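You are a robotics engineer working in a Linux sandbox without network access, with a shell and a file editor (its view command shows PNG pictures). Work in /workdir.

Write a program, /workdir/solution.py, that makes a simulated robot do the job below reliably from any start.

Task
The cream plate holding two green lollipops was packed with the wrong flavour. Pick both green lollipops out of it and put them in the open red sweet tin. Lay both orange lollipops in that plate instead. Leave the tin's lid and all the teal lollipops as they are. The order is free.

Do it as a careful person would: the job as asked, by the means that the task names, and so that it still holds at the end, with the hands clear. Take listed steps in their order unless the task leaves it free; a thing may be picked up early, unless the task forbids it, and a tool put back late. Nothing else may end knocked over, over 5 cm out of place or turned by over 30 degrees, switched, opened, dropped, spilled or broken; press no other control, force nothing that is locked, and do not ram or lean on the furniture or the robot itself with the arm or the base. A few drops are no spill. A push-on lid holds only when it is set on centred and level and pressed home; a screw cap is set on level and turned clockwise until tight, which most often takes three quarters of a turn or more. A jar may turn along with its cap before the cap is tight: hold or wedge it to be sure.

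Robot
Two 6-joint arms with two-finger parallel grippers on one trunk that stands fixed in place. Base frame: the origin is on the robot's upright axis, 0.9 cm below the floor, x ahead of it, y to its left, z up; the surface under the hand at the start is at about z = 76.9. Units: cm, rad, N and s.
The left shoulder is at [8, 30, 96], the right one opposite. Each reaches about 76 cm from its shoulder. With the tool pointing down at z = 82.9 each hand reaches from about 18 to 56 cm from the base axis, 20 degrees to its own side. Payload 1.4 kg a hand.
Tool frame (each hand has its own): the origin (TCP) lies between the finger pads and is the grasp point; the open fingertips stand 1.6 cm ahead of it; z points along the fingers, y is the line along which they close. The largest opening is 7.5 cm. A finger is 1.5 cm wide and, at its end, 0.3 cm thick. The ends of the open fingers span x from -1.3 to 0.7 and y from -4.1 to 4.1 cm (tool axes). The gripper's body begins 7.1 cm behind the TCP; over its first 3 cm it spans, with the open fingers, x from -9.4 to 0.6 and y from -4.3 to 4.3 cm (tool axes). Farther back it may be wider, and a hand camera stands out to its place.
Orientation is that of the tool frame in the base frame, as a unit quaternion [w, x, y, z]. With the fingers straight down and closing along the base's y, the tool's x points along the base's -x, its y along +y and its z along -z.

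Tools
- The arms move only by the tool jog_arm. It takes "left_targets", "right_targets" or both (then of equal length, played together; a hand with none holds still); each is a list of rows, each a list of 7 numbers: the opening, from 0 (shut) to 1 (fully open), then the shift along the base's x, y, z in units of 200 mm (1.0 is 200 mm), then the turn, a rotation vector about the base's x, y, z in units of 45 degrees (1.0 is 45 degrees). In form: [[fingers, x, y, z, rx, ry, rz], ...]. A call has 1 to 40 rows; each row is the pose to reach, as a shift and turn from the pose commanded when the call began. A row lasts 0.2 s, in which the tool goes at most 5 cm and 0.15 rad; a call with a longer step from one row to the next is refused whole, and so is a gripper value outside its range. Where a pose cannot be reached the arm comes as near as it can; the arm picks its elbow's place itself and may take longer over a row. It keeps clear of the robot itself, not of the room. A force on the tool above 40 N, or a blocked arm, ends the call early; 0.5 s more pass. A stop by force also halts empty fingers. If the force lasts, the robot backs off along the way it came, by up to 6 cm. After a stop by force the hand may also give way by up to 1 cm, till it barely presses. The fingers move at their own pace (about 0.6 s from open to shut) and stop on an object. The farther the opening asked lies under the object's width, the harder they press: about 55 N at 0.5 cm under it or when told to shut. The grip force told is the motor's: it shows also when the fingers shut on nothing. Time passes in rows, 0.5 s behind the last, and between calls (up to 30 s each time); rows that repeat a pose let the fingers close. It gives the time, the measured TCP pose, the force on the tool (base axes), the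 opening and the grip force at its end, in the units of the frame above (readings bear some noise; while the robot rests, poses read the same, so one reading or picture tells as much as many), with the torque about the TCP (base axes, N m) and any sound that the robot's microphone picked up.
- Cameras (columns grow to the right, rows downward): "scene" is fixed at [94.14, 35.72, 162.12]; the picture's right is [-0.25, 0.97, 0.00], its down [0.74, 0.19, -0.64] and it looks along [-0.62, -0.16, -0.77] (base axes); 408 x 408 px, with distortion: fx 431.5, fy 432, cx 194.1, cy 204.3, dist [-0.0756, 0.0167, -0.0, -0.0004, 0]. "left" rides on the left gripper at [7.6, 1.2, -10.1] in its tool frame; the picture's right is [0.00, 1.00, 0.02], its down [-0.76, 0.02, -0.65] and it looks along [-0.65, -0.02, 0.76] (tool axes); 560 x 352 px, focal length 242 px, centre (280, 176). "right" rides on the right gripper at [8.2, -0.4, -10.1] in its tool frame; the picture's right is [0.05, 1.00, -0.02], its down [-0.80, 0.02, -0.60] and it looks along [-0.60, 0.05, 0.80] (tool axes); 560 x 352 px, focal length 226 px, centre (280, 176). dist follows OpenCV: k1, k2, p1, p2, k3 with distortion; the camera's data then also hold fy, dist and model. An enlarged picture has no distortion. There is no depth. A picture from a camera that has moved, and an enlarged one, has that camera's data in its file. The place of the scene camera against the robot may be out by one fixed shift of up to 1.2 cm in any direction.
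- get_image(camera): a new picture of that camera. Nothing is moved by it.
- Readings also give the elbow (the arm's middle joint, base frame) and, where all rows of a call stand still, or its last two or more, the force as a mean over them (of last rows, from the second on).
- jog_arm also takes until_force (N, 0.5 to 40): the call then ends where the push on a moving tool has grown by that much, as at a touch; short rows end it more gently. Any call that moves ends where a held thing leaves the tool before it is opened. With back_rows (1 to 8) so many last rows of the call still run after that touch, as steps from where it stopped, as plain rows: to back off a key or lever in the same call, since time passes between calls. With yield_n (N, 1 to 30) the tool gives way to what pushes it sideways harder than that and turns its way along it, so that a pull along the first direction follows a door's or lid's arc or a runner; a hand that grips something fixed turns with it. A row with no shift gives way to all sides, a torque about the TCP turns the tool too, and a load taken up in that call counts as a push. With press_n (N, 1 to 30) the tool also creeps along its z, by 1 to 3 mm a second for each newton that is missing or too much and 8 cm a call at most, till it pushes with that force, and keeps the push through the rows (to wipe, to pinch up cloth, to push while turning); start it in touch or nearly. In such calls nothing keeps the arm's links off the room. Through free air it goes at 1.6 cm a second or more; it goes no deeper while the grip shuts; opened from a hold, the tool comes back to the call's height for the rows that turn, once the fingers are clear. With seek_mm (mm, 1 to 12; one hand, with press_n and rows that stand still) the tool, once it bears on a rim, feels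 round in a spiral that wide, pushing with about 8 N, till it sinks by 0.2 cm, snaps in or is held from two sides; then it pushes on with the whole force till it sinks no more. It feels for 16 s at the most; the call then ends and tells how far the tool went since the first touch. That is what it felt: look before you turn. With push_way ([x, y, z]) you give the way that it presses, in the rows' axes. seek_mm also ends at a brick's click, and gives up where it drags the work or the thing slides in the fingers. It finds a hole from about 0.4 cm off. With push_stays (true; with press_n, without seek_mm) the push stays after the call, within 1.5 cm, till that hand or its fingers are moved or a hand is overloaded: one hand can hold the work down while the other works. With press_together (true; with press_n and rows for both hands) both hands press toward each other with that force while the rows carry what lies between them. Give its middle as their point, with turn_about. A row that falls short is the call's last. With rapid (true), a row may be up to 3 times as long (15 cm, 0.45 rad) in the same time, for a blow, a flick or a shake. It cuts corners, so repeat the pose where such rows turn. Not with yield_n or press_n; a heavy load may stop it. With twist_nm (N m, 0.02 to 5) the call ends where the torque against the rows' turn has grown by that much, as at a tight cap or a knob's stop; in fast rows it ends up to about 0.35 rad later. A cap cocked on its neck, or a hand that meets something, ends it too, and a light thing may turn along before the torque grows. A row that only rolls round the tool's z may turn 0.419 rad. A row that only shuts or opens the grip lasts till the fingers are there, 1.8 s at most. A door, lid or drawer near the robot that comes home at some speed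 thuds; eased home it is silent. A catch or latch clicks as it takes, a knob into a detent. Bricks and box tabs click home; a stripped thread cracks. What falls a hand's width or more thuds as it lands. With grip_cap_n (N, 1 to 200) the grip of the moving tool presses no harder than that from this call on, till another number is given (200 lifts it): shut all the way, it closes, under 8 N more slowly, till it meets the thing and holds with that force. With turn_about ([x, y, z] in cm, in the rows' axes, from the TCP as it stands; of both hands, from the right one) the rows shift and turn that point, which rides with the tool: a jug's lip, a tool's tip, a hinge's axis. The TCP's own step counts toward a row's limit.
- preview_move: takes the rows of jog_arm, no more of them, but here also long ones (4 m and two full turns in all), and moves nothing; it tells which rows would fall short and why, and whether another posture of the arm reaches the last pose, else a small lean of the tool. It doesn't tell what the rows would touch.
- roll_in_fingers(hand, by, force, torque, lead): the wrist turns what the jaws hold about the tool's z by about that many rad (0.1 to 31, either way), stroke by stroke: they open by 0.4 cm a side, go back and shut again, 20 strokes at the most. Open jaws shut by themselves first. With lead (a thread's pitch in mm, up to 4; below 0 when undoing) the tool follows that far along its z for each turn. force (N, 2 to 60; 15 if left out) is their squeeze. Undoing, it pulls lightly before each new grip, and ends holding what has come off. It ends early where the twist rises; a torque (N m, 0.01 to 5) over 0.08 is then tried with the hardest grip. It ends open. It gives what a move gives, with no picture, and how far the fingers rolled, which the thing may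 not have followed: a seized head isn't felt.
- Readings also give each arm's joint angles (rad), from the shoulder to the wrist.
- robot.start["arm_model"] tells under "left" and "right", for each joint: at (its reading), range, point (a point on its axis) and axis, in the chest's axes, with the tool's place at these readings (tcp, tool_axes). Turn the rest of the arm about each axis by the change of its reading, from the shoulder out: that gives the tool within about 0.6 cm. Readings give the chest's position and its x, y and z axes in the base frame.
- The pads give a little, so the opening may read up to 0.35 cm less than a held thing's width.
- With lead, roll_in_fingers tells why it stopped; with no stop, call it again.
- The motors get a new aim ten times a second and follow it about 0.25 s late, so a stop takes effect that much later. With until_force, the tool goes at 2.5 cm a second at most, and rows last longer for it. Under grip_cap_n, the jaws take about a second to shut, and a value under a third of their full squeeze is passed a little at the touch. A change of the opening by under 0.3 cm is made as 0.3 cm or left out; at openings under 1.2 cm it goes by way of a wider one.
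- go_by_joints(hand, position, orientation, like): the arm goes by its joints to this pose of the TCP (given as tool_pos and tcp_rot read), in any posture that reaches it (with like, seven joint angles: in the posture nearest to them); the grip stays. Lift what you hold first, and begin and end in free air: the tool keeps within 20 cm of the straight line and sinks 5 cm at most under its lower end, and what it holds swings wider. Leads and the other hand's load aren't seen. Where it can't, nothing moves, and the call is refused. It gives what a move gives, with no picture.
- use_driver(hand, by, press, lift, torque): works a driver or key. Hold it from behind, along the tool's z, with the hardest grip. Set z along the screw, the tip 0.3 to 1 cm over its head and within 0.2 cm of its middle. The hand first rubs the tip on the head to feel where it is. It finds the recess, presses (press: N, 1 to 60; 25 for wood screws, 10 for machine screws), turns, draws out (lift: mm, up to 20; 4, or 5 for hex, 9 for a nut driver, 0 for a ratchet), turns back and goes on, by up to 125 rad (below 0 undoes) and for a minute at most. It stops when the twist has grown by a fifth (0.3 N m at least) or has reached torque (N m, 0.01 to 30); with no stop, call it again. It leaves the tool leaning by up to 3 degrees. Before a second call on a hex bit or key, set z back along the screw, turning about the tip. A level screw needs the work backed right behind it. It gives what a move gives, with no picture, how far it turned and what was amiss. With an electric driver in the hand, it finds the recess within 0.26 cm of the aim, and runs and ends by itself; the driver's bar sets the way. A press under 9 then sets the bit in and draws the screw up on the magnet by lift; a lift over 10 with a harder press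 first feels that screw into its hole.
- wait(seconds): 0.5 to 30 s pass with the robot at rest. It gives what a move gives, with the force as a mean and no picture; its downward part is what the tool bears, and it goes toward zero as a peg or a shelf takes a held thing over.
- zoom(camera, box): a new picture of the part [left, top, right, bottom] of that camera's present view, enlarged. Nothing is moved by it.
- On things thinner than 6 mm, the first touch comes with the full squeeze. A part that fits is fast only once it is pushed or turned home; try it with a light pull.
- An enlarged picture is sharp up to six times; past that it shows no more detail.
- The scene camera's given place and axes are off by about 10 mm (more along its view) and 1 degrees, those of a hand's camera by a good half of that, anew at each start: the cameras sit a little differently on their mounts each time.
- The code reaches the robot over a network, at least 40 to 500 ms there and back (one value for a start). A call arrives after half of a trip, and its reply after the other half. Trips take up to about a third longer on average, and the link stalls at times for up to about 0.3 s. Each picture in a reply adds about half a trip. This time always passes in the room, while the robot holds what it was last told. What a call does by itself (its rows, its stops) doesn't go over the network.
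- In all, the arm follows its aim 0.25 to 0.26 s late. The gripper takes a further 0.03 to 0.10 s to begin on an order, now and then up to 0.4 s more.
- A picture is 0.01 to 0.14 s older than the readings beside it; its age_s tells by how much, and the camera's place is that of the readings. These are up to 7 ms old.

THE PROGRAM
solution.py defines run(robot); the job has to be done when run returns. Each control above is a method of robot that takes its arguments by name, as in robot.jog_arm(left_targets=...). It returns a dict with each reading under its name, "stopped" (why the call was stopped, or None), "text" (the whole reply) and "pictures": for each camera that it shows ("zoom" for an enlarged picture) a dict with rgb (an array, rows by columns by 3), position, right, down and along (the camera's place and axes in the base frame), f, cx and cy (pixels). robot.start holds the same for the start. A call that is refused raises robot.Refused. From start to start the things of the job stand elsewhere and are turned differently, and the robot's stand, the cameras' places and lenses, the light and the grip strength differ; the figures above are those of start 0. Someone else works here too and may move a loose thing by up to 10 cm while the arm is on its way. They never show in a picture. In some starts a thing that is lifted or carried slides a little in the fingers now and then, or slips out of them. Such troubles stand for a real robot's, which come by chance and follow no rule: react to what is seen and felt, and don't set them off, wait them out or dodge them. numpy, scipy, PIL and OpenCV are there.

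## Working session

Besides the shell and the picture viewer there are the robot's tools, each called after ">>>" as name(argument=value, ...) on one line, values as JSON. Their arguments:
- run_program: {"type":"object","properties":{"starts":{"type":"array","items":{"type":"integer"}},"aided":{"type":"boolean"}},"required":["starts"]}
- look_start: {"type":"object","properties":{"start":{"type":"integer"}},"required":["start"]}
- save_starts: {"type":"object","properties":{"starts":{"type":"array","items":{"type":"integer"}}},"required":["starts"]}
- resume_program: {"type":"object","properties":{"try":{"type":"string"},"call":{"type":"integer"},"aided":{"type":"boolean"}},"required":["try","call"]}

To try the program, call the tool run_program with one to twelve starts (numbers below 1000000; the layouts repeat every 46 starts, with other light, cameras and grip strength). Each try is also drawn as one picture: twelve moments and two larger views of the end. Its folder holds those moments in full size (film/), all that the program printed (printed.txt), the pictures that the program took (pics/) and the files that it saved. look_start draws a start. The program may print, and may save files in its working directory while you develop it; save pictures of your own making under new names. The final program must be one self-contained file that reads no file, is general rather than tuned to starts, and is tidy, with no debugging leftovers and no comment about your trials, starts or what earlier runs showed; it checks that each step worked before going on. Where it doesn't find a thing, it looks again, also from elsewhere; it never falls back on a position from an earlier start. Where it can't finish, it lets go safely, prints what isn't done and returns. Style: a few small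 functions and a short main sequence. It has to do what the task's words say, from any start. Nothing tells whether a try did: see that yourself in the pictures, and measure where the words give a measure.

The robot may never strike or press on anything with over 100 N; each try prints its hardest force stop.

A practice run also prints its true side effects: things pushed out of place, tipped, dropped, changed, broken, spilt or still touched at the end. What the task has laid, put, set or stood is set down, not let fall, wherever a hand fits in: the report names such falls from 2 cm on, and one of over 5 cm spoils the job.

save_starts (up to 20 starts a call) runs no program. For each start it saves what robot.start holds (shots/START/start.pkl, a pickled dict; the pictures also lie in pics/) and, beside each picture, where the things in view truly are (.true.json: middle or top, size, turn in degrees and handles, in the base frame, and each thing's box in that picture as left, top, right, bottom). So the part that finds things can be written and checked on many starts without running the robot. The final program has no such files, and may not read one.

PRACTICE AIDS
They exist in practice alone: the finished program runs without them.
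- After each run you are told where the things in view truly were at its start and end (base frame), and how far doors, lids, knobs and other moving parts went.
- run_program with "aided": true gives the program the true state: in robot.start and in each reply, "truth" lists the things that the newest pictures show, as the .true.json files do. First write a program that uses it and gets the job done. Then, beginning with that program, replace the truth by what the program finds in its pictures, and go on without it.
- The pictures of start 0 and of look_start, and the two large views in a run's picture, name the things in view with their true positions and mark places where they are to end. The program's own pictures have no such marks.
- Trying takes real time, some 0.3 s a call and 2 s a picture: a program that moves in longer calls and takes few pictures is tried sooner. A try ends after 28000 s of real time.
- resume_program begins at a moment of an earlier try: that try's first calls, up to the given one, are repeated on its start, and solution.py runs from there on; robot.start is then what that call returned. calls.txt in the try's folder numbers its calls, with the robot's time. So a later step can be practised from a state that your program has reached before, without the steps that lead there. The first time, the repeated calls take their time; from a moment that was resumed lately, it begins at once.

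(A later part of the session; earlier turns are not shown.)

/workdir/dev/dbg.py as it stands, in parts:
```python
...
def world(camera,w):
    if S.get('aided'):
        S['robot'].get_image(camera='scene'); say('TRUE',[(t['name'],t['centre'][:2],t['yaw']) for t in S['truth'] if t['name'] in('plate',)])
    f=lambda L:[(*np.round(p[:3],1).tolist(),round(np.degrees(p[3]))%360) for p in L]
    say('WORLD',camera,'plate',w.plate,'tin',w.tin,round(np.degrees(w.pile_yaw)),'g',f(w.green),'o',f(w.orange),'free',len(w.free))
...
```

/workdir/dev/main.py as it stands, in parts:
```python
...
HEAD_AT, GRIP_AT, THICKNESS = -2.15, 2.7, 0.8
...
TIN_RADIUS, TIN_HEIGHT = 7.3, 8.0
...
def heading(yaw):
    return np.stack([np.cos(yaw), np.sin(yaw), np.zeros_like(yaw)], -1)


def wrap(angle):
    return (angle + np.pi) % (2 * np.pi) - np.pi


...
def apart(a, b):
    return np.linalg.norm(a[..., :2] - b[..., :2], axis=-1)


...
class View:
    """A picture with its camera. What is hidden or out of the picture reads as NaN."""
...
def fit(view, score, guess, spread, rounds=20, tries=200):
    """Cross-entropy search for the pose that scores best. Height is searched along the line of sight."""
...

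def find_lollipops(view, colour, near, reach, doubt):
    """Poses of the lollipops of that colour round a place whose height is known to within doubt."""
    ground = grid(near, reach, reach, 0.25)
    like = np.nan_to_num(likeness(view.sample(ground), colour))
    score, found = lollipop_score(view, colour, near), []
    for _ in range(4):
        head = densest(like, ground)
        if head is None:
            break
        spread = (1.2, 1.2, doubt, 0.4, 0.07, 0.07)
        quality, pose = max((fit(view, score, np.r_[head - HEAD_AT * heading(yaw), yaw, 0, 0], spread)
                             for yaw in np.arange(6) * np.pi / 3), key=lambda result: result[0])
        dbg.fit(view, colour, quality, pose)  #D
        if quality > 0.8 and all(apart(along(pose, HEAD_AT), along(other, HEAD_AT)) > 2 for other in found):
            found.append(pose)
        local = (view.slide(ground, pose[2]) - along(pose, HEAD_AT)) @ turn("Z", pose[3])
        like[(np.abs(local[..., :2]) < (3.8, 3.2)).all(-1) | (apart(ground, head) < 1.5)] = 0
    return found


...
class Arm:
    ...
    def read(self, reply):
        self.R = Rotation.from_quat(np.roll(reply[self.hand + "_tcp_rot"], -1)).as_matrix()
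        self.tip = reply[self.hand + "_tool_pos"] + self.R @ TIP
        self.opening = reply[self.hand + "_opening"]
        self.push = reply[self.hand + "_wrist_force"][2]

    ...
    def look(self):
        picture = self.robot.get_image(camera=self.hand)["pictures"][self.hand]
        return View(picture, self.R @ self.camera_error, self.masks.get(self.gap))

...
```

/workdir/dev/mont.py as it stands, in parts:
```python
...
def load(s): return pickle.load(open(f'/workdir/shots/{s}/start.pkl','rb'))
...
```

```bash
cd /workdir && sed -n 330,680p dev/main.py
```

```text
        if not finger.any():
            return None
        top = rows[finger].min()
        pixel = np.array([columns[finger & (rows < top + 3)].mean(), top])
        rays.append(np.append((pixel - view.centre) / view.focal, 1) @ view.axes @ R)
    lengths = np.linalg.lstsq(np.transpose(rays) * [-1, 1], [0, WIDE + 0.3, 0], rcond=None)[0]
    error = [0.5, 0, 0] - lengths @ rays / 2 - (view.position - tip) @ R
    dbg.say('camera error', error)  #D
    return error if np.linalg.norm(error) < 2.5 else None


# ---------------------------------------------------------------- moving

class Arm:
    """One arm, moved by its fingertips: aim and aim_R are what it was told, tip and R what it reads."""

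    def __init__(self, robot, hand):
        self.robot, self.hand, self.gap = robot, hand, WIDE
        self.home = HOME[hand]
        self.read(robot.start)
        self.aim, self.aim_R = self.tip, self.R
        self.camera_error, self.masks, self.blocked = np.zeros(3), {}, False

    def read(self, reply):
        self.R = Rotation.from_quat(np.roll(reply[self.hand + "_tcp_rot"], -1)).as_matrix()
        self.tip = reply[self.hand + "_tool_pos"] + self.R @ TIP
        self.opening = reply[self.hand + "_opening"]
        self.push = reply[self.hand + "_wrist_force"][2]

    def play(self, tips, Rs):
        start = self.aim - self.aim_R @ TIP
        rows = [[self.gap / WIDE, *((tip - R @ TIP - start) / 20).tolist(),
                 *(Rotation.from_matrix(R @ self.aim_R.T).as_rotvec() / (np.pi / 4)).tolist()]
                for tip, R in zip(tips, Rs)]
        reply = self.robot.jog_arm(**{self.hand + "_targets": rows})
        self.read(reply)
        self.blocked = bool(reply["stopped"]) and "left the tool" not in reply["stopped"]
        done = not reply["stopped"] and "out of reach" not in reply["text"]
        if not done: dbg.stopped(reply)  #D
        self.aim, self.aim_R = (tips[-1], Rs[-1]) if done else (self.tip, self.R)
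        return done

    def move(self, tip, R=None, step=3.5):
        """Goes there with the arm's angles changing evenly, or as near as the arm reaches."""
        first = posture(self.hand, self.aim, self.aim_R)
        last = posture(self.hand, tip, self.aim_R if R is None else R)
        last[3] = np.clip(last[3], -ROLL_LIMIT, ROLL_LIMIT)
        swing, pitch, side, roll, radius = np.linspace(first, last, 400).T
        Rs = turn("ZYX", swing, pitch, side) @ turn("Z", roll) @ DOWN
        z = np.linspace(self.aim[2], tip[2], len(Rs))
        beyond = np.maximum(0, radius - farthest(self.hand, z, Rs, pitch))
        radius -= beyond - np.linspace(beyond[0], 0, len(Rs))
        tips = SHOULDER[self.hand] + radius[:, None] * heading(swing) - Rs @ TIP_TO_WRIST
        tips[:, 2] = z
        effort = np.cumsum(np.maximum(np.linalg.norm(np.diff(tips, axis=0), axis=1) / step,
                                      np.abs(last - first)[:4].sum() / len(Rs) / 0.13) + 1e-6)
        rows = 1 + np.searchsorted(effort, np.linspace(0, effort[-1], int(effort[-1]) + 2)[1:])
        return all(self.play(tips[rows[i:i + 20]], Rs[rows[i:i + 20]]) for i in range(0, len(rows), 20))

    def travel(self, tip, R, height):
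        """Goes there by way of a safe height, starting afresh where a move is cut short."""
        for _ in range(3):
            if self.aim[2] > height - 0.5 or self.move(at_height(self.aim, height)):
                break
        for _ in range(3):
            if self.move(at_height(tip, max(tip[2], height)), R) or self.blocked:
                break
        if tip[2] < height and not self.blocked:
            self.move(tip, R)

    def lower(self, tip, depth, gently=False):
        """Steps down on that point until it touches or is so far below it. Tells whether it touched."""
        pushes, stuck = [], 0
        dbg.trace(self, tip, True)  #D
        for _ in range(30):
            error = tip - self.tip
            drop = min(depth - error[2], 0.5 if error[2] > -2 else 1.0)
            if drop < 0.1:
                break
            sideways = np.clip(error[:2], -0.7, 0.7) * (0.7 if stuck < 2 else 0)
            if not self.move(self.aim + np.append(sideways, -max(drop, 0.25))):
                break
            dbg.trace(self, tip)  #D
            stuck = stuck + 1 if tip[2] - error[2] - self.tip[2] < 0.3 else 0
            pressing = len(pushes) > 1 and self.push > np.median(pushes) + (3 if stuck else 6)
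            if pressing or stuck > (1 if gently and error[2] > -1.5 else 5):
                return True
            if not stuck or len(pushes) < 3:
                pushes.append(self.push)
        return False

    def ease_off(self):
        """Rises until the fingertips have just left what they pressed on."""
        pressed = self.tip[2]
        for _ in range(6):
            if self.tip[2] < pressed + 0.25:
                self.move(self.aim + 0.6 * UP)

    def grip(self, gap):
        self.gap = gap
        self.play([self.aim] * 2, [self.aim_R] * 2)

    def holds(self):
        return self.gap == 0 and self.opening > 0.06

    def park(self):
        if self.gap != WIDE or np.linalg.norm(self.aim - self.home) > 1:
            self.travel(self.home, DOWN, self.home[2] - 7)
            self.grip(WIDE)

    def look(self):
        picture = self.robot.get_image(camera=self.hand)["pictures"][self.hand]
        return View(picture, self.R @ self.camera_error, self.masks.get(self.gap))

    def calibrate(self):
        """Looks at its own fingers against the far wall, to learn where the camera sits and what they hide."""
        for tilt, height in ((1.15, 112), (1.6, 122), (0.9, 108)):
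            self.travel(np.array([47, 0.8 * self.home[1], height]), hand_rotation(0, (0, tilt, 0)), self.home[2])
            masks = {}
            for gap in (0, NARROW, AJAR, WIDE):
                self.grip(gap)
                view = self.look()
                fingers = finger_mask(view, self.tip)
                masks[gap] = cv2.dilate(fingers.astype(np.uint8), np.ones((7, 7))) > 0
            error = camera_error(view, fingers, self.tip, self.R)
            if error is not None:
                self.camera_error, self.masks = error, masks
                break
        self.park()


def vantage(point, R, distance, height):
    """Where the fingertips are when the hand's camera sees the point from that distance, clear of the fingers."""
    tip = point[:3] - R @ (TIP_TO_CAMERA + distance * GAZE)
    return at_height(tip, max(tip[2], point[2] + height))


# ---------------------------------------------------------------- planning

LEANS = np.radians([(half_turn, tilt, side) for half_turn in (0, 180) for tilt in (0, 10, 18, 25, 30, 35, 40, 45)
                    for side in (-55, -45, -38, -30, -20, -10, 0, 10, 20, 30, 38, 45, 55)])
LEAN_COST = (LEANS[:, 1] / 0.5) ** 2 + (LEANS[:, 2] / 0.4) ** 2 + (np.hypot(LEANS[:, 1], LEANS[:, 2]) / 0.62) ** 6
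# Fingers that lean far sideways get the stick by their very ends, and may squeeze it out.
PINCH_COST = LEAN_COST + 12 * ramp(np.abs(LEANS[:, 2]), 0.44, 0.66)
# The cost of setting a lollipop down under another lean than it was taken with, which leaves it aslant.
LEAN_CHANGE = np.abs(LEANS[:, None] - LEANS)
SLANT_COST = ((LEAN_CHANGE / (1, 0.17, 0.24)) ** 2).sum(-1) + 100 * (LEAN_CHANGE > (0, 0.27, 0.36)).any(-1)
IMPOSSIBLE = 60


def grip_point(pose):
    return along(pose, GRIP_AT) - THICKNESS / 2 * UP


def crowding(world, tip, R):
    """The cost of having the hand near the table, the plate or the tin, or out beyond the things of the job."""
    points = tip[:, None] + (HULL[:, :3] - TIP) @ R.transpose(0, 2, 1)
    z, r = points[..., 2] - np.minimum(world.plate[2], tip[:, 2:]), apart(points, world.plate)
    plate = np.maximum(r - PLATE_RADIUS, z - np.interp(r, (5.5, 8, PLATE_RADIUS), (0.4, 2.1, PLATE_HEIGHT)))
    tin = np.maximum(np.abs(apart(points, world.tin) - TIN_RADIUS), z - TIN_HEIGHT) - 0.4
    room = (np.minimum(z, np.minimum(plate, tin)) - HULL[:, 3]).min(-1)
    beyond = world.corner[1] - 10 - (points[..., 1] - HULL[:, 3]).min(-1)
    return 1.5 * np.maximum(0, 1.5 - room) ** 2 + 100 * (room < -0.3) + 0.5 * np.maximum(0, beyond)


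def reach_costs(world, hand, poses):
    """[pose, lean]: the cost of having the hand at a lollipop's stick, and of lifting it out from there."""
    R = hand_rotation(poses[:, 3, None], LEANS)
    tip = np.broadcast_to(grip_point(poses)[:, None], R.shape[:-1])
    in_tin = apart(tip, world.tin) < TIN_RADIUS
    spare = np.minimum(spare_reach(hand, tip, R), spare_reach(hand, tip + (1.5 + 4 * in_tin[..., None]) * UP, R))
    blind = in_tin & (LEANS[:, 0] == 0)  # without the half turn the wrapper hides the tin from the camera
    cost, within = np.full(spare.shape, 100.0), (spare > 0) & ~blind
    cost[within] = 0.15 * np.maximum(0, 2.5 - spare[within]) ** 2 + crowding(world, tip[within], R[within])
    return cost


def spot_costs(world, hand, spots):
    """[spot, lean]: the cost of setting down there. A spot is (x, y, z, yaw, its own cost)."""
    return reach_costs(world, hand, spots) + spots[:, 4, None] + 0.1 * LEAN_COST


def sight_costs(world, poses):
    """[pose, lean]: the cost of having the tin between the hand's camera and a lollipop's wrapper."""
    rays = hand_rotation(poses[:, 3, None], LEANS) @ GAZE
    points = along(poses, HEAD_AT)[:, None] - np.arange(4, 18, 2)[:, None, None, None] * rays
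    depth = np.minimum(TIN_RADIUS - apart(points, world.tin), world.tin[2] + TIN_HEIGHT - points[..., 2])
    return 15 * ramp(depth.max(0), -1.5, 0.5)


def carry_costs(world, poses, spots):
    """[pose, hand, lean]: the cost of taking a lollipop with that hand and lean to the best of the spots."""
    costs = [reach_costs(world, hand, poses) + (SLANT_COST + spot_costs(world, hand, spots).min(0)).min(1)
             for hand in SHOULDER]
    return np.stack(costs, 1) + sight_costs(world, poses)[:, None] + PINCH_COST


def tin_spots(world):
    """Level on top of the pile, wrapper on wrappers."""
    yaws = np.radians(np.arange(0, 360, 10))
    off = np.abs(wrap(yaws - world.pile_yaw))
    height = PILE_HEIGHT + THICKNESS * (max(0, 2 - len(world.green)) + 0.5)
    heads = world.tin + height * UP - PILE_OFFSET * 0.4 * (heading(world.pile_yaw) + heading(yaws))
    return np.column_stack([heads - HEAD_AT * heading(yaws), yaws, np.minimum((off / 0.5) ** 2 + (off / 0.7) ** 6, 40)])


def overlap(spots, lollipops, discs=(), margin=0.0):
    """How much a lollipop held at each spot runs into other lollipops and (middle, radius) discs."""
    discs = list(discs) + [(along(pose, at), size) for pose in lollipops
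                           for at, size in ((HEAD_AT, 3.2), (2.5, 0.5), (4.8, 0.5))]
    total = np.zeros(len(spots))
    for at, size in ((HEAD_AT, 3.2), (GRIP_AT, 1.6), (4.8, 0.8)):
        for middle, radius in discs:
            total += np.maximum(0, size + radius + margin - apart(along(spots, at), middle)) ** 2
    return total


def plate_spots(world):
    """On the plate's floor, to one side of its middle and clear of what lies there."""
    sides, yaws = (values.ravel() for values in np.meshgrid((-3, 0, 3), np.radians(np.arange(0, 360, 15))))
    spots = np.column_stack([world.plate + UP + heading(yaws) / 2 + sides[:, None] * heading(yaws + np.pi / 2), yaws])
    cost = 2.0 * (sides == 0) + 0.4 * overlap(spots, world.laid())
    return np.column_stack([spots, np.minimum(cost, 10)])


def table_spots(world, goal):
    """On the free table, from where a new grip takes the lollipop on to the goal."""
    yaws = np.radians(np.arange(0, 360, 30))
    spots = np.array([np.append(place, yaw) for place in world.free for yaw in yaws]).reshape(-1, 4)
    cost = 0.5 * overlap(spots, world.green + world.orange, world.vessels(), 3.5)
    cost += 2 + 0.02 * apart(spots, world.plate)
    best = np.argsort(cost)[:300]
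    onward = carry_costs(world, spots[best] + (1.5, 0, 0, 0), goal).min((1, 2))
    return np.column_stack([spots[best], cost[best] + onward])


def nearer_way(world, pose):
    """The best way to slide a lollipop so that it can be taken with less lean, and the cost from there on."""
    if apart(pose, world.plate) < PLATE_RADIUS:  # the plate comes along, and has to stay near its place
        way = at_height(world.plate_place - world.plate, 0) - (3, 0, 0)
        return way, 14 if 1.5 < np.linalg.norm(way) < 7 else 100
    ways = 6 * heading(np.radians(np.arange(100, 270, 20)))
    spots = pose[:4] + np.pad(ways, ((0, 0), (0, 1)))
    others = sorted(world.green + world.orange, key=lambda other: apart(other, pose))[1:]
    cost = np.min([reach_costs(world, hand, spots) + PINCH_COST for hand in SHOULDER], (0, 2))
    cost += 5 + 2 * overlap(spots, others, world.vessels(), 1.5)
    return ways[cost.argmin()], cost.min()


def crosswise(hand, pose):
    """The pose turned about its wrapper to lie across the arm. A hand that is set by it reaches farthest."""
    head = along(pose, HEAD_AT)
    yaw = np.arctan2(head[0] - SHOULDER[hand][0], SHOULDER[hand][1] - head[1])
    return np.append(head - HEAD_AT * heading(yaw), yaw)


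def slide_costs(world, pose):
    """[hand, lean]: the cost of sliding a lollipop nearer with the fingertips on its wrapper."""
    costs = []
    for hand in SHOULDER:
        turned = crosswise(hand, pose)
        pressed = np.append(along(turned, HEAD_AT - GRIP_AT) + THICKNESS * UP, turned[3])
        costs.append(reach_costs(world, hand, pressed[None]) + sight_costs(world, turned[None]))
    return np.concatenate(costs) + 0.2 * LEAN_COST + nearer_way(world, pose)[1]


def spots_for(world, colour, place):
    goal = tin_spots(world) if colour == "green" else plate_spots(world)
    return table_spots(world, goal) if place == "table" else goal


def plan_pick(world, colour, pose, last=(None, None, None), loyalty=0.0):
    """The best (hand, lean, place) for that lollipop, or None. The last plan and its hand each cost loyalty less."""
    goal = "tin" if colour == "green" else "plate"
    costs = {goal: carry_costs(world, pose[None], spots_for(world, colour, goal))[0]}
    if world.free and (costs[goal].min() > 4 or last[2] == "table"):
        costs["table"] = carry_costs(world, pose[None], spots_for(world, colour, "table"))[0]
    if all(apart(pose, shoulder) > 55 for shoulder in SHOULDER.values()):
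        costs["nearer"] = slide_costs(world, pose)
    plans = {}
    for place, rows in costs.items():
        for hand, row in zip(SHOULDER, rows):
            row += sum(1.5 * (SLANT_COST[lean] < 2) for other, lean in world.tried if other == hand)
            plans.update({(hand, lean, place): cost for lean, cost in enumerate(row)})
    best = min(plans, key=lambda plan: plans[plan] - loyalty * (plan == last) - loyalty * (plan[0] == last[0]))
    if best != last: dbg.say('plan', colour, pose[:4], best, np.degrees(LEANS[best[1]]), 'cost %.1f' % plans[best])  #D
    return best if plans[best] < IMPOSSIBLE else None


def pick_rotation(pose, hand, lean, place):
    return hand_rotation((crosswise(hand, pose) if place == "nearer" else pose)[3], LEANS[lean])


def plan_put(world, hand, lean, spots):
    """The best of the spots for a lollipop held with that lean and the hand's rotation there, or None."""
    costs = spot_costs(world, hand, spots) + SLANT_COST[lean]
    spot, lean = np.unravel_index(costs.argmin(), costs.shape)
    dbg.put = "yaw %.0f lean %s cost %.1f" % (np.degrees(spots[spot, 3]), np.degrees(LEANS[lean]), costs.min())  #D
    return (spots[spot], hand_rotation(spots[spot, 3], LEANS[lean])) if costs.min() < IMPOSSIBLE else None


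# ---------------------------------------------------------------- surveying

class World:
    """What is known of the table. The greens are those outside the tin; corner is the least x and y of the things."""

    def __init__(self):
        self.plate = self.plate_place = self.tin = self.pile_yaw = self.corner = self.fallen = None
        self.green, self.orange, self.free, self.tried = [], [], [], []
        self.scene_error, self.tinned = np.zeros(3), 0

    def shift(self, error):
        """Moves everything to agree with what a hand's camera has seen, unless a thing itself must have moved."""
        if apart(self.scene_error, -error) < 7.5:
            for point in [self.scene_error, self.corner, self.plate, self.plate_place, self.tin,
                          *self.green, *self.orange, *self.free]:
                point[:3] += error

    def vessels(self):
        return [(self.plate, PLATE_RADIUS), (self.tin, TIN_RADIUS)]

    def in_plate(self, pose):
        return apart(pose, self.plate) < 6.5

    def laid(self):
        return [pose for pose in self.orange if self.in_plate(pose) and pose is not self.fallen]

    def note_fall(self, laid):
        """Marks an orange lollipop that has come into the plate besides those laid, to be laid afresh."""
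        if len(self.laid()) > len(laid):
            self.fallen = max(self.laid(), key=lambda pose: sum(apart(grip_point(pose), grip_point(other))
                                                                for other in laid))

    def all_found(self):
        return self.corner is not None and len(self.green) + self.tinned >= 2 and len(self.orange) >= 2

    def jobs(self):
        if self.fallen is not None:
            return [("orange", self.fallen)]
        jobs = [("green", pose) for pose in self.green]
        if not any(map(self.in_plate, self.green)):
            jobs += [("orange", pose) for pose in self.orange if not self.in_plate(pose)]
        return jobs

    def undone(self):
        checks = (("the plate was not found", self.plate is None), ("the tin was not found", self.tin is None),
                  ("not both green lollipops are known to be in the tin", self.green or self.tinned < 2),
                  ("not both orange lollipops are in the plate", len(self.laid()) < 2))
        return [words for words, failed in checks if failed]
```

```bash
cd /workdir && sed -n 680,990p dev/main.py
```

```text
def close_up(robot, camera, shift, view, point):
    """An enlarged picture of the 22 cm round a point."""
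    size, half = np.array(view.rgb.shape[1::-1]), 11 * view.pixels_per_cm(point)
    middle = np.clip(view.project(point[:3]), 0, size)
    box = np.clip([middle - half, middle + half], 0, size).astype(int).ravel().tolist()
    return View(robot.zoom(camera=camera, box=box)["pictures"]["zoom"], shift)


def free_places(view, world):
    """Places on the table that are well in view, among the things of the job and clear of the red lid."""
    places = grid(np.array([46, 3, world.plate[2] + THICKNESS / 2]), 10, 45, 5).reshape(-1, 3)
    red = likeness(view.sample(places[:, None] + np.concatenate([radius * ROUND for radius in (2, 4, 6, 8)])), "red")
    return list(places[((red < 0.7).mean(1) > 0.98) & (places[:, :2] > world.corner[:2] + (-7.5, 2)).all(1)
                       & (off_tin(view, world.tin, places) > TIN_RADIUS + 5)])


def look_over(robot, camera, world):
    """Adds to the world what one camera sees on the table."""
    shift, doubt, slack = (world.scene_error, 0.2, 0.0) if camera == "scene" else (0.0, 1.0, 4.0)
    view = View(robot.get_image(camera=camera)["pictures"][camera], shift)
    area = WORK_AREA + shift
    for name in ("plate", "tin"):
        if camera == "scene" or getattr(world, name) is None:
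            foot = find_vessel(view, name, area, (22, 56), doubt)
            setattr(world, name, getattr(world, name) if foot is None else foot)
    if world.plate is None or world.tin is None:
        return
    ground = grid(at_height(area, world.plate[2] + THICKNESS), 29, 60, 0.25)
    for colour, poses in (("green", world.green), ("orange", world.orange)):
        like = np.nan_to_num(likeness(view.sample(ground), colour)) * (off_tin(view, world.tin, ground) > TIN_RADIUS)
        while len(poses) < 2 and (head := densest(like, ground)) is not None:
            for pose in find_lollipops(close_up(robot, camera, shift, view, head), colour, head, 8, doubt):
                if off_tin(view, world.tin, along(pose, HEAD_AT)) > TIN_RADIUS + slack and \
                        all(apart(along(pose, HEAD_AT), along(other, HEAD_AT)) > 3 + slack / 3 for other in poses):
                    poses.append(pose)
            like[apart(ground, head) < 7] = 0
    if world.corner is None:
        world.plate_place = world.plate.copy()
        world.corner = np.min([thing[:3] for thing in [world.plate, world.tin] + world.orange], 0)
        world.corner[1] = min(world.corner[1], SHOULDER["right"][1])
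        world.pile_yaw = find_pile_yaw(close_up(robot, camera, shift, view, world.tin + 4 * UP), world.tin)
    world.free = world.free or free_places(view, world)
    dbg.world(camera, world)  #D


def survey(robot, arms, world):
    """Looks over the table with the hands out of the way; where something is missing, with the hands' cameras too."""
    for arm in arms.values():
        arm.park()
    world.green, world.orange, world.free, world.fallen = [], [], [], None
    look_over(robot, "scene", world)
    for arm, ahead in [(arm, ahead) for ahead in (3, 19) for arm in arms.values()]:
        if world.all_found():
            break
        arm.move(arm.home * [1, 0.45, 1] + [ahead, 0, 0])
        look_over(robot, arm.hand, world)
        arm.park()


# ---------------------------------------------------------------- carrying

def sight(arm, world, colour, pose):
    """That lollipop as the hand's camera sees it now, or None."""
    seen = [other for other in find_lollipops(arm.look(), colour, pose, 13, 2.0) if apart(other, world.tin) > TIN_RADIUS
            and all(apart(other, pose) < apart(other, laid) for laid in world.laid())]
    return min(seen, key=lambda other: apart(other, pose), default=None)


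def approach(arms, world, colour, pose):
    """Brings a hand over the lollipop, looking and planning until both agree. Gives the plan and the pose seen."""
    plan, close, pose = plan_pick(world, colour, pose), False, pose.copy()
    for looks in range(1, 8):
        if plan is None:
            return None, None
        arm, R = arms[plan[0]], pick_rotation(pose, *plan)
        low_finger = WIDE / 2 * abs(R[2, 1])
        if close:
            arm.move(vantage(pose, R, 17, 3 + low_finger), R)
        else:
            for other in arms.values():
                if other is not arm:
                    other.park()
            arm.travel(vantage(pose, R, 24, 9 + low_finger), R, world.plate[2] + 15)
        seen = sight(arm, world, colour, pose)
        if seen is None:
            break
        error = seen[:3] - pose[:3]
        dbg.say('  seen', 'close' if close else 'far', error, np.degrees([wrap(seen[3] - pose[3]), *seen[4:]]).round())  #D
        if any(apart(pose, middle) < radius + 5 for middle, radius in world.vessels()):
            world.shift(error)
        elif apart(seen, pose) < 3.5:
            world.shift(error / 2)
        last, plan = plan, plan_pick(world, colour, seen, plan, loyalty=1.2 * looks)
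        steady = plan == last and abs(wrap(seen[3] - pose[3])) < 0.3
        if steady and close and np.linalg.norm(error) < 2:
            return plan, seen
        pose, close = seen, steady and (not close or np.linalg.norm(error) < 4)
    return plan, None


def straddle(arm, colour, pose, R):
    """Sets the open fingertips down astride the stick, anew while they are seen to be off. Gives the pose, or None."""
    low_finger = arm.gap / 2 * abs(R[2, 1])
    offset = at_height(1.1 * R[2, 1] * R[:, 1], low_finger)  # the lower finger has to sweep the stick in
    for _ in range(3):
        point = grip_point(pose) + offset
        arm.move(point + 3.5 * UP, R)
        if not arm.lower(point, 2.5) and arm.tip[2] > point[2] + 1.5:
            return None
        floor = arm.tip[2] - low_finger - 0.7 * abs(R[2, 0])
        view, guess = arm.look(), np.r_[pose[:2], floor + THICKNESS / 2, pose[3:]]
        quality, seen = fit(view, lollipop_score(view, colour, pose), guess, (0.7, 0.7, 0.3, 0.1, 0.03, 0.03))
        error = (grip_point(seen) + offset - arm.tip) @ turn("Z", pose[3])
        dbg.fit(view, 'touch', quality, seen); dbg.say('  touch q %.2f' % quality, error, dbg.flush())  #D
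        if quality < 0.5:
            break
        pose = seen
        if (np.abs(error[:2]) < (0.8, 0.6)).all():
            break
    return pose


def take(arm, colour, pose, lean, gap):
    """Pinches the stick off the surface and lifts it. Gives the wrapper's middle in the hand, or None."""
    arm.gap, R = gap, hand_rotation(pose[3], LEANS[lean])
    pose = straddle(arm, colour, pose, R)
    if pose is None:
        return None
    for narrower in (1.3, 0):
        rise = (arm.gap - narrower) / 2 * abs(R[2, 1])
        arm.gap = narrower
        arm.move(arm.aim - (0.05 + rise) * UP)
    arm.grip(0)
    point = grip_point(pose)
    dbg.say('  shut', (arm.tip - point) @ turn('Z', pose[3]), 'F', arm.push, dbg.flush())  #D
    stick = heading(pose[3])
    head = ((along(pose, HEAD_AT) - arm.tip) @ stick * stick + THICKNESS / 2 * UP) @ arm.R
    arm.move(at_height(arm.aim, point[2] + 4), step=2)
    dbg.say('  lifted', arm.opening, dbg.held(arm, head))  #D
    return head if arm.holds() else None


def slide(arm, world, pose, R):
    """Draws a lollipop nearer, with the shut fingertips on the far half of its wrapper."""
    way = nearer_way(world, pose)[0]
    onward = way / np.linalg.norm(way)
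    point = along(pose, HEAD_AT) - 1.2 * onward + THICKNESS / 2 * UP
    arm.gap = 0
    arm.move(point + 3 * UP, R)
    if arm.lower(point, 2.5):
        dbg.say('  press', way, dbg.flush())  #D
        arm.move(arm.aim + 0.7 * (way - UP), step=0.7)
        for _ in range(8):
            if (point + way - arm.tip) @ onward > 0.4:
                arm.move(arm.aim + 0.7 * onward)
    dbg.say('  slid', arm.tip - point, arm.push)  #D


def droops(arm, view, lean):
    """Whether the wrapper has swung down in the fingers, which turns the stick's pale end out of its place."""
    stick, _, up = (arm.R @ hand_rotation(0, LEANS[lean]).T).T
    rgb = view.sample(arm.tip + 0.3 * up + np.linspace(1.4, 2.1, 8)[:, None, None] * stick
                      + np.linspace(-0.35, 0.35, 11)[:, None] * arm.R[:, 1])
    paleness = np.nan_to_num(rgb.min(-1) / (rgb.max(-1) + 1e-3), nan=1)
    dbg.say('  pale %.2f' % np.percentile(paleness, 25, axis=0).max())  #D
    return np.percentile(paleness, 25, axis=0).max() < 0.55


def has_moved(robot, world, place):
    """Looks whether someone has moved the plate or the tin since the survey, and follows it if so."""
    view = View(robot.get_image(camera="scene")["pictures"]["scene"], world.scene_error)
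    foot = getattr(world, place)
    seen = find_vessel(view, place, foot, (12, 12), 0.2)
    dbg.say('  scene', place, None if seen is None else seen - foot, dbg.quality())  #D
    if seen is None or apart(seen, foot) < 2:
        return False
    for point in [foot] + (world.laid() if place == "plate" else []):
        point[:3] += seen - foot
    return True


def hover(arm, world, colour, lean, place, head):
    """Brings the lollipop over its spot, looking and planning until both agree. Gives spot and rotation, or None."""
    height = CARRY_HEIGHT
    for _ in range(6):
        put = plan_put(world, arm.hand, lean, spots_for(world, colour, place))
        if put is None:
            break
        spot, R = put
        over = at_height(along(spot, HEAD_AT) - R @ head, world.plate[2] + height)
        arm.travel(over, R, over[2])
        if arm.blocked or not arm.holds():
            break
        if place != "table" and height == CARRY_HEIGHT and has_moved(arm.robot, world, place):
            continue
        if place != "tin":
            return put
        view = arm.look()
        seen = find_vessel(view, "tin", world.tin, (6, 6), 1.2, least=0.55)
        dbg.say('  aim', height, None if seen is None else seen - world.tin, dbg.quality())  #D
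        if seen is None or droops(arm, view, lean):
            break
        error = seen - world.tin
        world.shift(error)
        world.tin[:], spot[:3] = seen, spot[:3] + error
        if np.linalg.norm(error) < 1.5:
            if height < CARRY_HEIGHT:
                return put
            height = TIN_HEIGHT + 3.5
    return None


def release(arm, world):
    arm.grip(1.6)
    arm.move(at_height(arm.aim, world.plate[2] + 12), step=2)


def set_down(arm, world, spot, R, head):
    """Lays the lollipop on that spot and lets go. Tells whether the hand got there; if not, it holds on."""
    tip, in_tin = along(spot, HEAD_AT) - R @ head, apart(spot, world.tin) < TIN_RADIUS
    if not in_tin:
        tip[2] = max(tip[2], grip_point(spot)[2])
        arm.travel(at_height(tip, world.plate[2] + 6), R, world.plate[2] + CARRY_HEIGHT)
    if not arm.holds() or apart(arm.tip, tip) > 4:
        return False
    dbg.say('  over', dbg.put, dbg.held(arm, head))  #D
    if arm.lower(tip, -0.45 if in_tin else 6, gently=in_tin):
        arm.ease_off()
    elif arm.holds() and arm.tip[2] > tip[2] + 1.5:
        return False
    dbg.say('  down', arm.tip - tip, arm.opening, dbg.flush(), dbg.held(arm, head))  #D
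    release(arm, world)
    return True


def let_go(arm, world):
    """Lowers what the hand still holds onto whatever is below."""
    if arm.holds():
        arm.lower(at_height(arm.tip, world.plate[2]), 3)
        release(arm, world)


def carry(arms, world, colour, pose):
    """Takes a lollipop to where it belongs or to the table for a better grip, or else back. Tells if it got there."""
    plan, pose = approach(arms, world, colour, pose)
    if plan is None:
        return False
    hand, lean, place = plan
    world.tried.append((hand, lean))
    arm = arms[hand]
    if pose is None:
        return False
    if place == "nearer":
        slide(arm, world, pose, pick_rotation(pose, *plan))
        return False
    head = take(arm, colour, pose, lean, NARROW if world.in_plate(pose) and abs(LEANS[lean, 2]) < 0.3 else AJAR)
    if head is None:
        return False
    put = hover(arm, world, colour, lean, place, head)
    done = put is not None and set_down(arm, world, *put, head)
    if not done and arm.holds():
        set_down(arm, world, pose, hand_rotation(pose[3], LEANS[lean]), head)
        let_go(arm, world)
    world.tinned += done and place == "tin"
    return done


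def repack(robot, arms, world):
    """Carries one lollipop after another, looking over the table each time to see what is left to do."""
    misses = 0
    for _ in range(30):
        jobs, laid = world.jobs(), world.laid()
        if not jobs or misses > 14:
            break
        if carry(arms, world, *jobs[misses % len(jobs)]):
            misses, world.tried = 0, []
        else:
            misses += 1
            dbg.say('MISS', misses)  #D
        survey(robot, arms, world)
        if 0 < misses < 6:
            world.note_fall(laid)


def run(robot):
    robot = dbg.start(robot)  #D
    arms, world = {hand: Arm(robot, hand) for hand in SHOULDER}, World()
    try:
        for arm in arms.values():
            arm.park()
        for arm in arms.values():
            arm.calibrate()
        survey(robot, arms, world)
        repack(robot, arms, world)
    except robot.Refused as refusal:
        print("The robot refused a call:", refusal)
        for arm in arms.values():
            let_go(arm, world)
    print("Not done: " + "; ".join(world.undone()) + "." if world.undone() else "Done.")
    dbg.end()  #D
```

```bash
cd /workdir && ls runs/039_start83 && awk '{ if ($1+0>=225 && $1+0<=400) print }' runs/039_start83/log.txt | cut -c1-220 | head -70
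```

```text
calls.txt
film
film.png
fits.pkl
log.txt
pics
printed.txt
solution.py
  227   seen close [-0.05  0.36 -0.19] [-0.  4.  1.]
  242   press [-1.3   0.78  0.  ] 1.1/0.1/1.9 0.4/0.1/1.3 0.2/0.2/2.3 0.2/0.5/3.1 0.2/0.7/2.9 0.1/0.9/4.6 0.1/1.2/4.8
  249   slid [-1.14  0.69  0.09] 2.1
  249 MISS 4
  259 TRUE [('plate', [58.7, -1.8], -87.0)]
  259 WORLD scene plate [58.25 -4.99 76.83] tin [63.26 17.66 76.68] 175 g [(56.8, -5.4, 77.7, 351), (58.3, -2.1, 77.7, 357)] o [(55.0, -42.0, 77.7, 271), (65.8, -25.2, 77.7, 233)] free 19
  259 plan green [56.78 -5.38 77.66 -0.15] ('left', 70, 'table') [  0.  35. -10.] cost 13.1
  273   seen far [-6.07  7.61  4.31] [92.  1.  6.]
  273 plan green [50.71  2.23 81.97  1.45] ('left', 149, 'tin') [180.  25.   0.] cost 2.6
  284   seen far [ 6.96 -4.45 -3.96] [-86.  -1.   4.]
  284 plan green [57.66 -2.22 78.01 -0.05] ('left', 56, 'table') [  0.  30. -20.] cost 9.1
  296   seen far [ 1.16 -0.77 -0.94] [-2. -2.  1.]
  296 plan green [58.83 -2.99 77.07 -0.09] ('left', 69, 'table') [  0.  35. -20.] cost 13.8
  302   seen far [0.02 0.06 0.02] [ 1. -1. -1.]
  306 MISS 5
  315 TRUE [('plate', [58.7, -1.8], -87.0)]
  315 WORLD scene plate [59.43 -5.7  75.92] tin [64.44 16.93 75.72] 175 g [(58.0, -6.1, 76.7, 351), (59.5, -2.8, 76.8, 356)] o [(56.2, -42.7, 76.8, 270), (67.0, -25.9, 76.7, 233)] free 21
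  315 plan green [59.45 -2.82 76.75 -0.07] ('left', 69, 'table') [  0.  35. -20.] cost 16.7
  328   seen far [-0.52  0.01  0.37] [ 0. -1. -1.]
  332   seen close [-5.83  5.69  3.37] [85.  1.  6.]
  332 plan green [53.1   2.88 80.49  1.42] ('left', 137, 'tin') [180.  18.  10.] cost 3.5
  342   seen far [ 6.21 -1.57 -2.26] [-86.   4.  -6.]
  342 plan green [59.3   1.31 78.23 -0.08] ('left', 70, 'table') [  0.  35. -10.] cost 14.2
  351 MISS 6
  359 TRUE [('plate', [58.7, -1.8], -87.0)]
  359 WORLD scene plate [65.11 -7.26 74.04] tin [70.14 15.37 73.82] 175 g [(63.6, -7.6, 74.8, 351), (65.1, -4.4, 74.9, 356)] o [(61.9, -44.3, 74.9, 271), (72.7, -27.5, 74.9, 233)] free 12
  359 plan green [63.65 -7.65 74.85 -0.15] ('right', 72, 'table') [ 0. 35. 10.] cost 42.7
  372   seen far [-3.65 10.52  4.62] [0. 6. 1.]
  372 plan green [60.    2.87 79.47 -0.14] ('left', 56, 'table') [  0.  30. -20.] cost 14.4
  387   seen far [-0.68 -1.96 -0.75] [ 2.  8. -7.]
  391   seen close [ 0.38  0.05 -0.4 ] [ 0.  5. -5.]
```

```bash
cd /workdir && cat dev/t12.py && cat dev/sum.sh && cat dev/dbg.py
```

```text
import sys,numpy as np,time
sys.path.insert(0,'/workdir/dev'); import truth, main as M, dbg
dbg.say=lambda *a:None
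for s in range(36):
    S=truth.sort(truth.things(s)); st=truth.load(s); w=M.World()
    P=lambda t:np.array([*t['centre'],np.radians(t['yaw']),0,0])
    w.plate=M.at_height(np.array(S['plate']['centre']),S['table']); w.tin=M.at_height(np.array(S['tin']['centre']),S['table']); w.pile_yaw=np.pi
    w.green=[P(t) for t in S['green']]; w.orange=[P(t) for t in S['orange']]
    w.corner=np.minimum(np.min([t[:2] for t in [w.plate,w.tin]+w.orange],0),(99,-30))
    w.free=M.free_places(M.View(st['pictures']['scene']),w); line=f'{s:2d} free {len(w.free):2d}'
    for c,L in (('green',w.green),('orange',w.orange)):
        for p in L:
            pl=M.plan_pick(w,c,p)
            if pl is None: line+=' | NONE'; continue
            if pl[2]=='nearer': line+=' | SLIDE %s %s'%(pl[0][0],np.degrees(M.LEANS[pl[1]]).round()); continue
            sp=M.spots_for(w,c,pl[2]); cost=M.carry_costs(w,p[None],sp)[0][['left','right'].index(pl[0]),pl[1]]; put=M.plan_put(w,pl[0],pl[1],sp)
            line+=' | %s %s %s %.1f'%(pl[0][0],'/'.join('%d'%round(x) for x in np.degrees(M.LEANS[pl[1]])),pl[2] if pl[2]!='table' else 'T(%d,%d)'%tuple(put[0][:2]),cost)
    print(line)
#!/bin/bash
# sum.sh RUNPREFIX
for d in /workdir/runs/$1_start*; do echo "== $(basename $d) $(grep -c shut $d/log.txt) picks; cam $(grep 'camera error' $d/log.txt | sed 's/.*error//' | tr '\n' ' ') tinq $(grep ' aim ' $d/log.txt | awk '{print $NF}' | sort -n | head -1) pale $(grep ' pale ' $d/log.txt | awk '{print $NF}' | sort -n | head -1) $(grep -E ' down .*in tin' $d/log.txt | sed 's/.*in tin//' | tr '\n' ' ')"; grep -E "MISS|STOPPED|SOUND|lifted 0.0 |WORLD (left|right)" $d/log.txt | cut -c1-170; done
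python3 - $1 <<'P'
import sys,glob,numpy as np
for d in sorted(glob.glob(f'/workdir/runs/{sys.argv[1]}_start*')):
    T=[eval(l.split('TRUE')[1]) for l in open(d+'/log.txt') if 'TRUE' in l]; T=[t[0] for t in T if t]
    print(d.split('start')[1],'plate steps',' '.join('%.1f/%+.0f'%(np.hypot(*np.subtract(a[1],b[1])),(b[2]-a[2]+180)%360-180) for a,b in zip(T,T[1:])))
P
import numpy as np, cv2, pickle
np.set_printoptions(precision=2,suppress=True,linewidth=200)
S=dict(truth=None,t=0,fits=[],trace=[],robot=None); put=None
class Proxy:
    def __init__(s,r): s._r=r; s.start=r.start; s.Refused=r.Refused
    def __getattr__(s,n):
        f=getattr(s._r,n)
        def call(**k):
            r=f(**k); S['t']=r.get('t',S['t'])
            if r.get('truth') and r.get('pictures'): S['truth']=r['truth']
            if r.get('sound'): say('SOUND',r['sound'])
            return r
        return call
def start(r):
    S.update(truth=None,t=0,fits=[],trace=[],aided='truth' in r.start,log=open('log.txt','w')); S['robot']=Proxy(r); return S['robot']
def say(*a):
    if S.get('log'): print('%5.0f'%S['t'],*a,file=S['log'],flush=True)
    else: print(*a)
def stopped(r): say('STOPPED',[l for l in r['text'].split('\n') if not l.startswith(('left_','right_','chest','t:','right joints','left joints'))])
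def fit(view,name,q,pose):
    from scipy.spatial.transform import Rotation as Ro
    im=(np.nan_to_num(view.rgb,nan=.5)*255).astype(np.uint8).copy(); R=Ro.from_euler('ZYX',pose[3:]).as_matrix()
    if name in('plate','tin'):
        r,z=(12,3.4) if name=='plate' else (7.3,8); a=np.linspace(0,6.28,40); P=np.c_[r*np.cos(a),r*np.sin(a),z+0*a]
    else: P=np.array([(-5.35,-2.72,0),(-5.35,2.72,0),(1.05,2.72,0),(1.05,-2.72,0),(5.35,0,0),(2.7,0,0)])
    for u in view.project(pose[:3]+P@R.T): cv2.circle(im,tuple(int(round(x)) for x in np.clip(u,-99,9999)),3,(255,0,255),-1)
    k=min(264/im.shape[1],166/im.shape[0]); im=cv2.resize(im,None,fx=k,fy=k,interpolation=cv2.INTER_AREA); o=np.zeros((166,264,3),np.uint8); o[:im.shape[0],:im.shape[1]]=im[:166,:264,::-1]
    cv2.putText(o,'%.0f %s %.2f'%(S['t'],name,q),(2,12),0,0.45,(0,255,255),1); S['fits'].append((S['t'],name,q,o,view.rgb.shape))
def trace(arm,tip,first=False):
    if first: S['trace']=[]
    S['trace'].append('%.1f/%.1f/%.1f'%(arm.tip[2]-tip[2],np.hypot(*(arm.tip-tip)[:2]),arm.push))
def quality(): return 'q %.2f'%S['fits'][-1][2]
def flush(): return ' '.join(S['trace'][-7:])
def held(arm,head):
    if not S['aided']: return ''
    S['robot'].get_image(camera=arm.hand); L=[t for t in S['truth'] if t['name']=='lollipop']
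    if not L: return 'none'
    hd=lambda t:np.array(t['centre'])-2.15*np.array([np.cos(np.radians(t['yaw'])),np.sin(np.radians(t['yaw'])),0])
    p=arm.tip+arm.R@head; t=min(L,key=lambda t:np.linalg.norm(hd(t)-p)); T=[x for x in S['truth'] if x['name']=='sweet tin']
    s=f"| true-head {hd(t)-p} yaw {t['yaw']} tilt {t['tilt']}"
    if T and np.hypot(*(hd(t)-T[0]['centre'])[:2])<7: s+=f" in tin {hd(t)-T[0]['centre']+[0,0,4]}"
    P=[x for x in S['truth'] if x['name']=='plate']
    if P and np.hypot(*(hd(t)-P[0]['centre'])[:2])<12: s+=f" on plate {hd(t)-P[0]['centre']+[0,0,1.7]}"
    return s
def world(camera,w):
    if S.get('aided'):
        S['robot'].get_image(camera='scene'); say('TRUE',[(t['name'],t['centre'][:2],t['yaw']) for t in S['truth'] if t['name'] in('plate',)])
    f=lambda L:[(*np.round(p[:3],1).tolist(),round(np.degrees(p[3]))%360) for p in L]
    say('WORLD',camera,'plate',w.plate,'tin',w.tin,round(np.degrees(w.pile_yaw)),'g',f(w.green),'o',f(w.orange),'free',len(w.free))
def end():
    L=[f[3] for f in S['fits']]
    pickle.dump([(t,n,q,cv2.imencode('.jpg',o)[1],sh) for t,n,q,o,sh in S['fits']],open('fits.pkl','wb'))
    print('t',S['t'])

def plate(arm,head,w):
    if not S['aided']: return ''
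    L=[t for t in S['truth'] if t['name']=='lollipop']; P=[x for x in S['truth'] if x['name']=='plate']
    if not L or not P: return 'none'
    hd=lambda t:np.array(t['centre'])-2.15*np.array([np.cos(np.radians(t['yaw'])),np.sin(np.radians(t['yaw'])),0])
    p=arm.tip+arm.R@head; t=min(L,key=lambda t:np.linalg.norm(hd(t)-p))
    return '| should be %s'%(np.array(P[0]['centre'])-[0,0,1.7]-(hd(t)-p)-w.plate)
```

```bash
cd /workdir && cat dev/fits.py && python3 dev/fits.py "270<t<375 and n=='green' and sh[0]==352" runs/039_start83; grep -n "get_image" runs/039_start83/calls.txt | awk 'NR>0' | sed -n 1,200p | grep -E " (27[0-9]|28[0-9]|29[0-9]|30[0-9]|32[0-9]|33[0-9]|34[0-9]|35[0-9])\." | head -30; ls runs/039_start83/pics | wc -l
```

```text
import sys,pickle,cv2,numpy as np
# fits.py 'cond' run...
L=[]
for d in sys.argv[2:]:
    for t,n,q,j,sh in pickle.load(open(d+'/fits.pkl','rb')):
        hand=sh[:2]==(352,560)
        if eval(sys.argv[1]):
            im=cv2.imdecode(j,1); cv2.putText(im,d.split('start')[-1],(235,160),0,0.45,(0,255,255),1); L.append(im)
L=L[:36]; print(len(L))
while len(L)%6: L.append(np.zeros_like(L[0]))
cv2.imwrite('/workdir/dev/m.png',np.vstack([np.hstack(L[i:i+6]) for i in range(0,len(L),6)]))
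16
162:162 273.1 s get_image
167:167 284.7 s get_image
172:172 296.3 s get_image
176:176 302.7 s get_image
178:178 306.7 s get_image
186:186 321.6 s get_image
189:189 328.8 s get_image
191:191 332.8 s get_image
195:195 342.4 s get_image
198:198 351.0 s get_image
202:202 359.5 s get_image
316
```

View /workdir/dev/m.png

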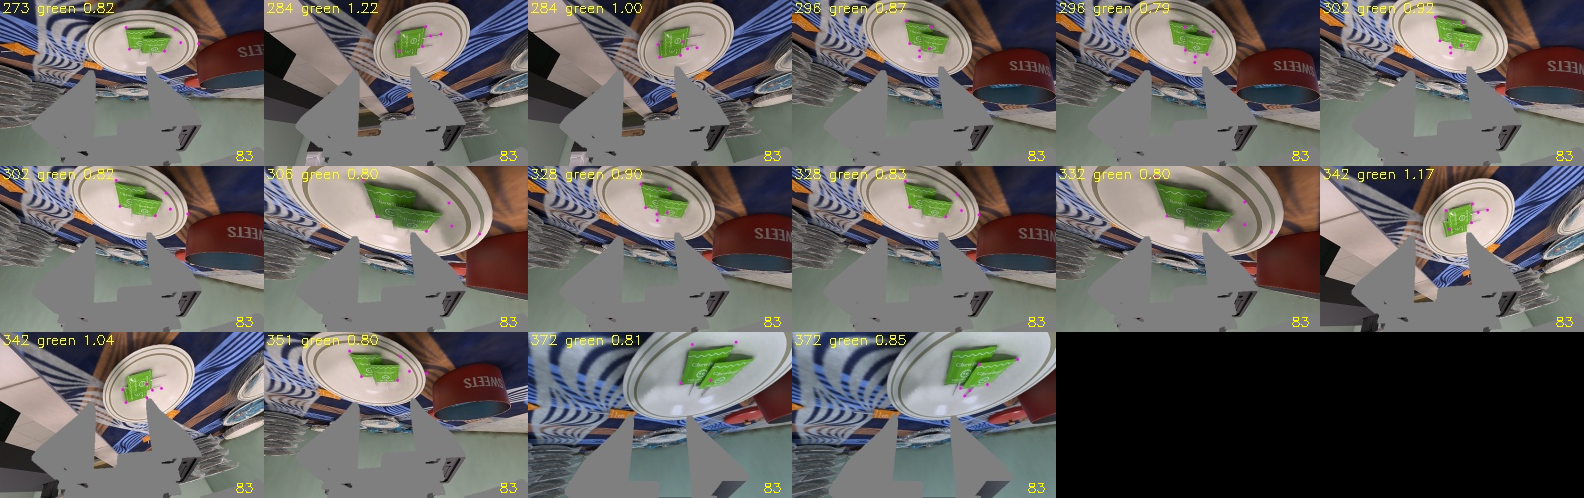

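```bash
cd /workdir && cp dev/main.py dev/main_v8.py && python3 - <<'P'
s=open('dev/main.py').read()
s=s.replace('''def find_lollipops(view, colour, near, reach, doubt):
    """Poses of the lollipops of that colour round a place whose height is known to within doubt."""
''','''def find_lollipops(view, colour, near, reach, doubt, bias=lambda pose: 0):
    """Poses of the lollipops of that colour round a place whose height is known to within doubt."""
''')
s=s.replace('''        quality, pose = max((fit(view, score, np.r_[head - HEAD_AT * heading(yaw), yaw, 0, 0], spread)
                             for yaw in np.arange(6) * np.pi / 3), key=lambda result: result[0])
''','''        fits = [fit(view, score, np.r_[head - HEAD_AT * heading(yaw), yaw, 0, 0], spread)
                for yaw in np.arange(6) * np.pi / 3]
        quality, pose = max(((quality + bias(pose), pose) for quality, pose in fits), key=lambda result: result[0])
''')
s=s.replace('''    """That lollipop as the hand's camera sees it now, or None."""
    seen = [other for other in find_lollipops(arm.look(), colour, pose, 13, 2.0) if apart(other, world.tin) > TIN_RADIUS
''','''    """That lollipop as the hand's camera sees it now, or None. One that lies another way has to be seen clearly."""
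    def bias(other):
        return 0.07 if abs(wrap(other[3] - pose[3])) < 0.6 else -0.1

    seen = [other for other in find_lollipops(arm.look(), colour, pose, 13, 2.0, bias)
            if apart(other, world.tin) > TIN_RADIUS
''')
s=s.replace("return way, 14 if 1.5 < np.linalg.norm(way) < 7 else 100","return way, 17 if way[0] < -1.5 and np.linalg.norm(way) < 7 else 100")
open('dev/main.py','w').write(s)
P
ls runs/039_start83/pics | head -8; cat runs/039_start83/pics/$(ls runs/039_start83/pics | grep left.json | sed -n 20p); sed -n 1,12p runs/039_start83/calls.txt; ls dev
```

```text
000_left.json
000_left.png
000_right.json
000_right.png
000_scene.json
000_scene.png
011_left.json
011_left.png
{"position": [45.68, 6.84, 89.14], "right": [0.1171, 0.9507, -0.2871], "down": [0.4071, 0.2177, 0.8871], "along": [0.9058, -0.2207, -0.3615], "f": 219.9, "cx": 280.0, "cy": 176.0, "age_s": 0.037}1 1.1 s jog_arm
2 3.3 s jog_arm
3 4.6 s jog_arm
4 6.0 s jog_arm
5 8.1 s jog_arm
6 9.4 s jog_arm
7 13.2 s jog_arm
8 15.0 s jog_arm
9 15.4 s get_image
10 17.1 s jog_arm
11 17.6 s get_image
12 19.3 s jog_arm
__pycache__
boxfit.py
build.sh
cal.py
calsheet.py
col.py
core.py
data.py
dbg.py
exp.json
exp1.py
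final_034.py
fits.py
kin.py
lib.py
logsheet.py
m.png
m0.png
m1.png
m2.png
m_plate.png
m_tin.png
main.py
main_v1.py
main_v2.py
main_v3.py
main_v4.py
main_v5.py
main_v6.py
main_v7.py
main_v8.py
mont.py
mont2.py
pick.py
picks.py
plantest.py
plateerr.py
reach.py
rect.py
replay.py
sheet.py
sum.sh
t1.py
t10.py
t11.py
t12.py
t13.py
t14.py
t15.py
t16.py
t2.py
t3.py
t4.py
t5.py
t6.py
t7.py
t8.py
t9.py
touch.py
truth.py
vis.py
zs.py
```

```bash
cd /workdir && cat > dev/t17.py <<'P'
import sys,json,glob,numpy as np
from PIL import Image
sys.path.insert(0,'/workdir/dev'); import main as M, dbg
d='runs/039_start83'
calls=[l.split() for l in open(d+'/calls.txt')]; calls=[c for c in calls if c[3] in('get_image','zoom')]
pics=sorted(glob.glob(d+'/pics/*.png'))[3:]; print(len(calls),len(pics),pics[:4])
by={int(c[0]):p for c,p in zip(calls,pics)}
for n,pose in ((162,[56.78,-5.38,77.66,-0.15]),(178,[58.83,-2.99,77.07,-0.09]),(191,[58.93,-2.82,77.1,-0.07]),(198,[59.3,1.31,78.23,-0.08])):
    p=by[n]; pic=json.load(open(p[:-3]+'json')); pic['rgb']=np.array(Image.open(p).convert('RGB')); pose=np.r_[pose,0,0]
    for b in (lambda o:0, lambda o:0.07 if abs(M.wrap(o[3]-pose[3]))<0.6 else -0.1):
        dbg.S['fits']=[]
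        r=M.find_lollipops(M.View(pic),'green',pose,13,2.0,b)
        print(p[-12:],[(x[:4]-pose[:4]).round(1).tolist() for x in r],[round(f[2],2) for f in dbg.S['fits']])
P
python3 dev/t17.py
```

```text
155 155 ['runs/039_start83/pics/011_left.png', 'runs/039_start83/pics/013_left.png', 'runs/039_start83/pics/016_left.png', 'runs/039_start83/pics/018_left.png']
192_left.png [[0.9, 2.5, -0.6, 0.1]] [np.float32(0.9), np.float32(0.8)]
192_left.png [[0.9, 2.5, -0.6, 0.1]] [np.float32(0.97), np.float32(0.96), np.float32(0.97), np.float32(0.73)]
210_left.png [] [np.float32(0.79), np.float32(0.78)]
210_left.png [[-0.4, 0.1, 0.2, 0.0]] [np.float32(0.86), np.float32(0.69)]
224_left.png [] [np.float32(0.8)]
224_left.png [[-1.0, 0.2, 0.5, -0.0]] [np.float32(0.88), np.float32(0.86), np.float32(0.7)]
232_left.png [[-0.7, -4.8, -1.2, 6.3]] [np.float32(0.87), np.float32(0.8)]
232_left.png [[-0.5, -4.9, -1.4, 0.0], [-1.2, -0.8, 0.2, 0.0]] [np.float32(0.95), np.float32(0.87)]
```

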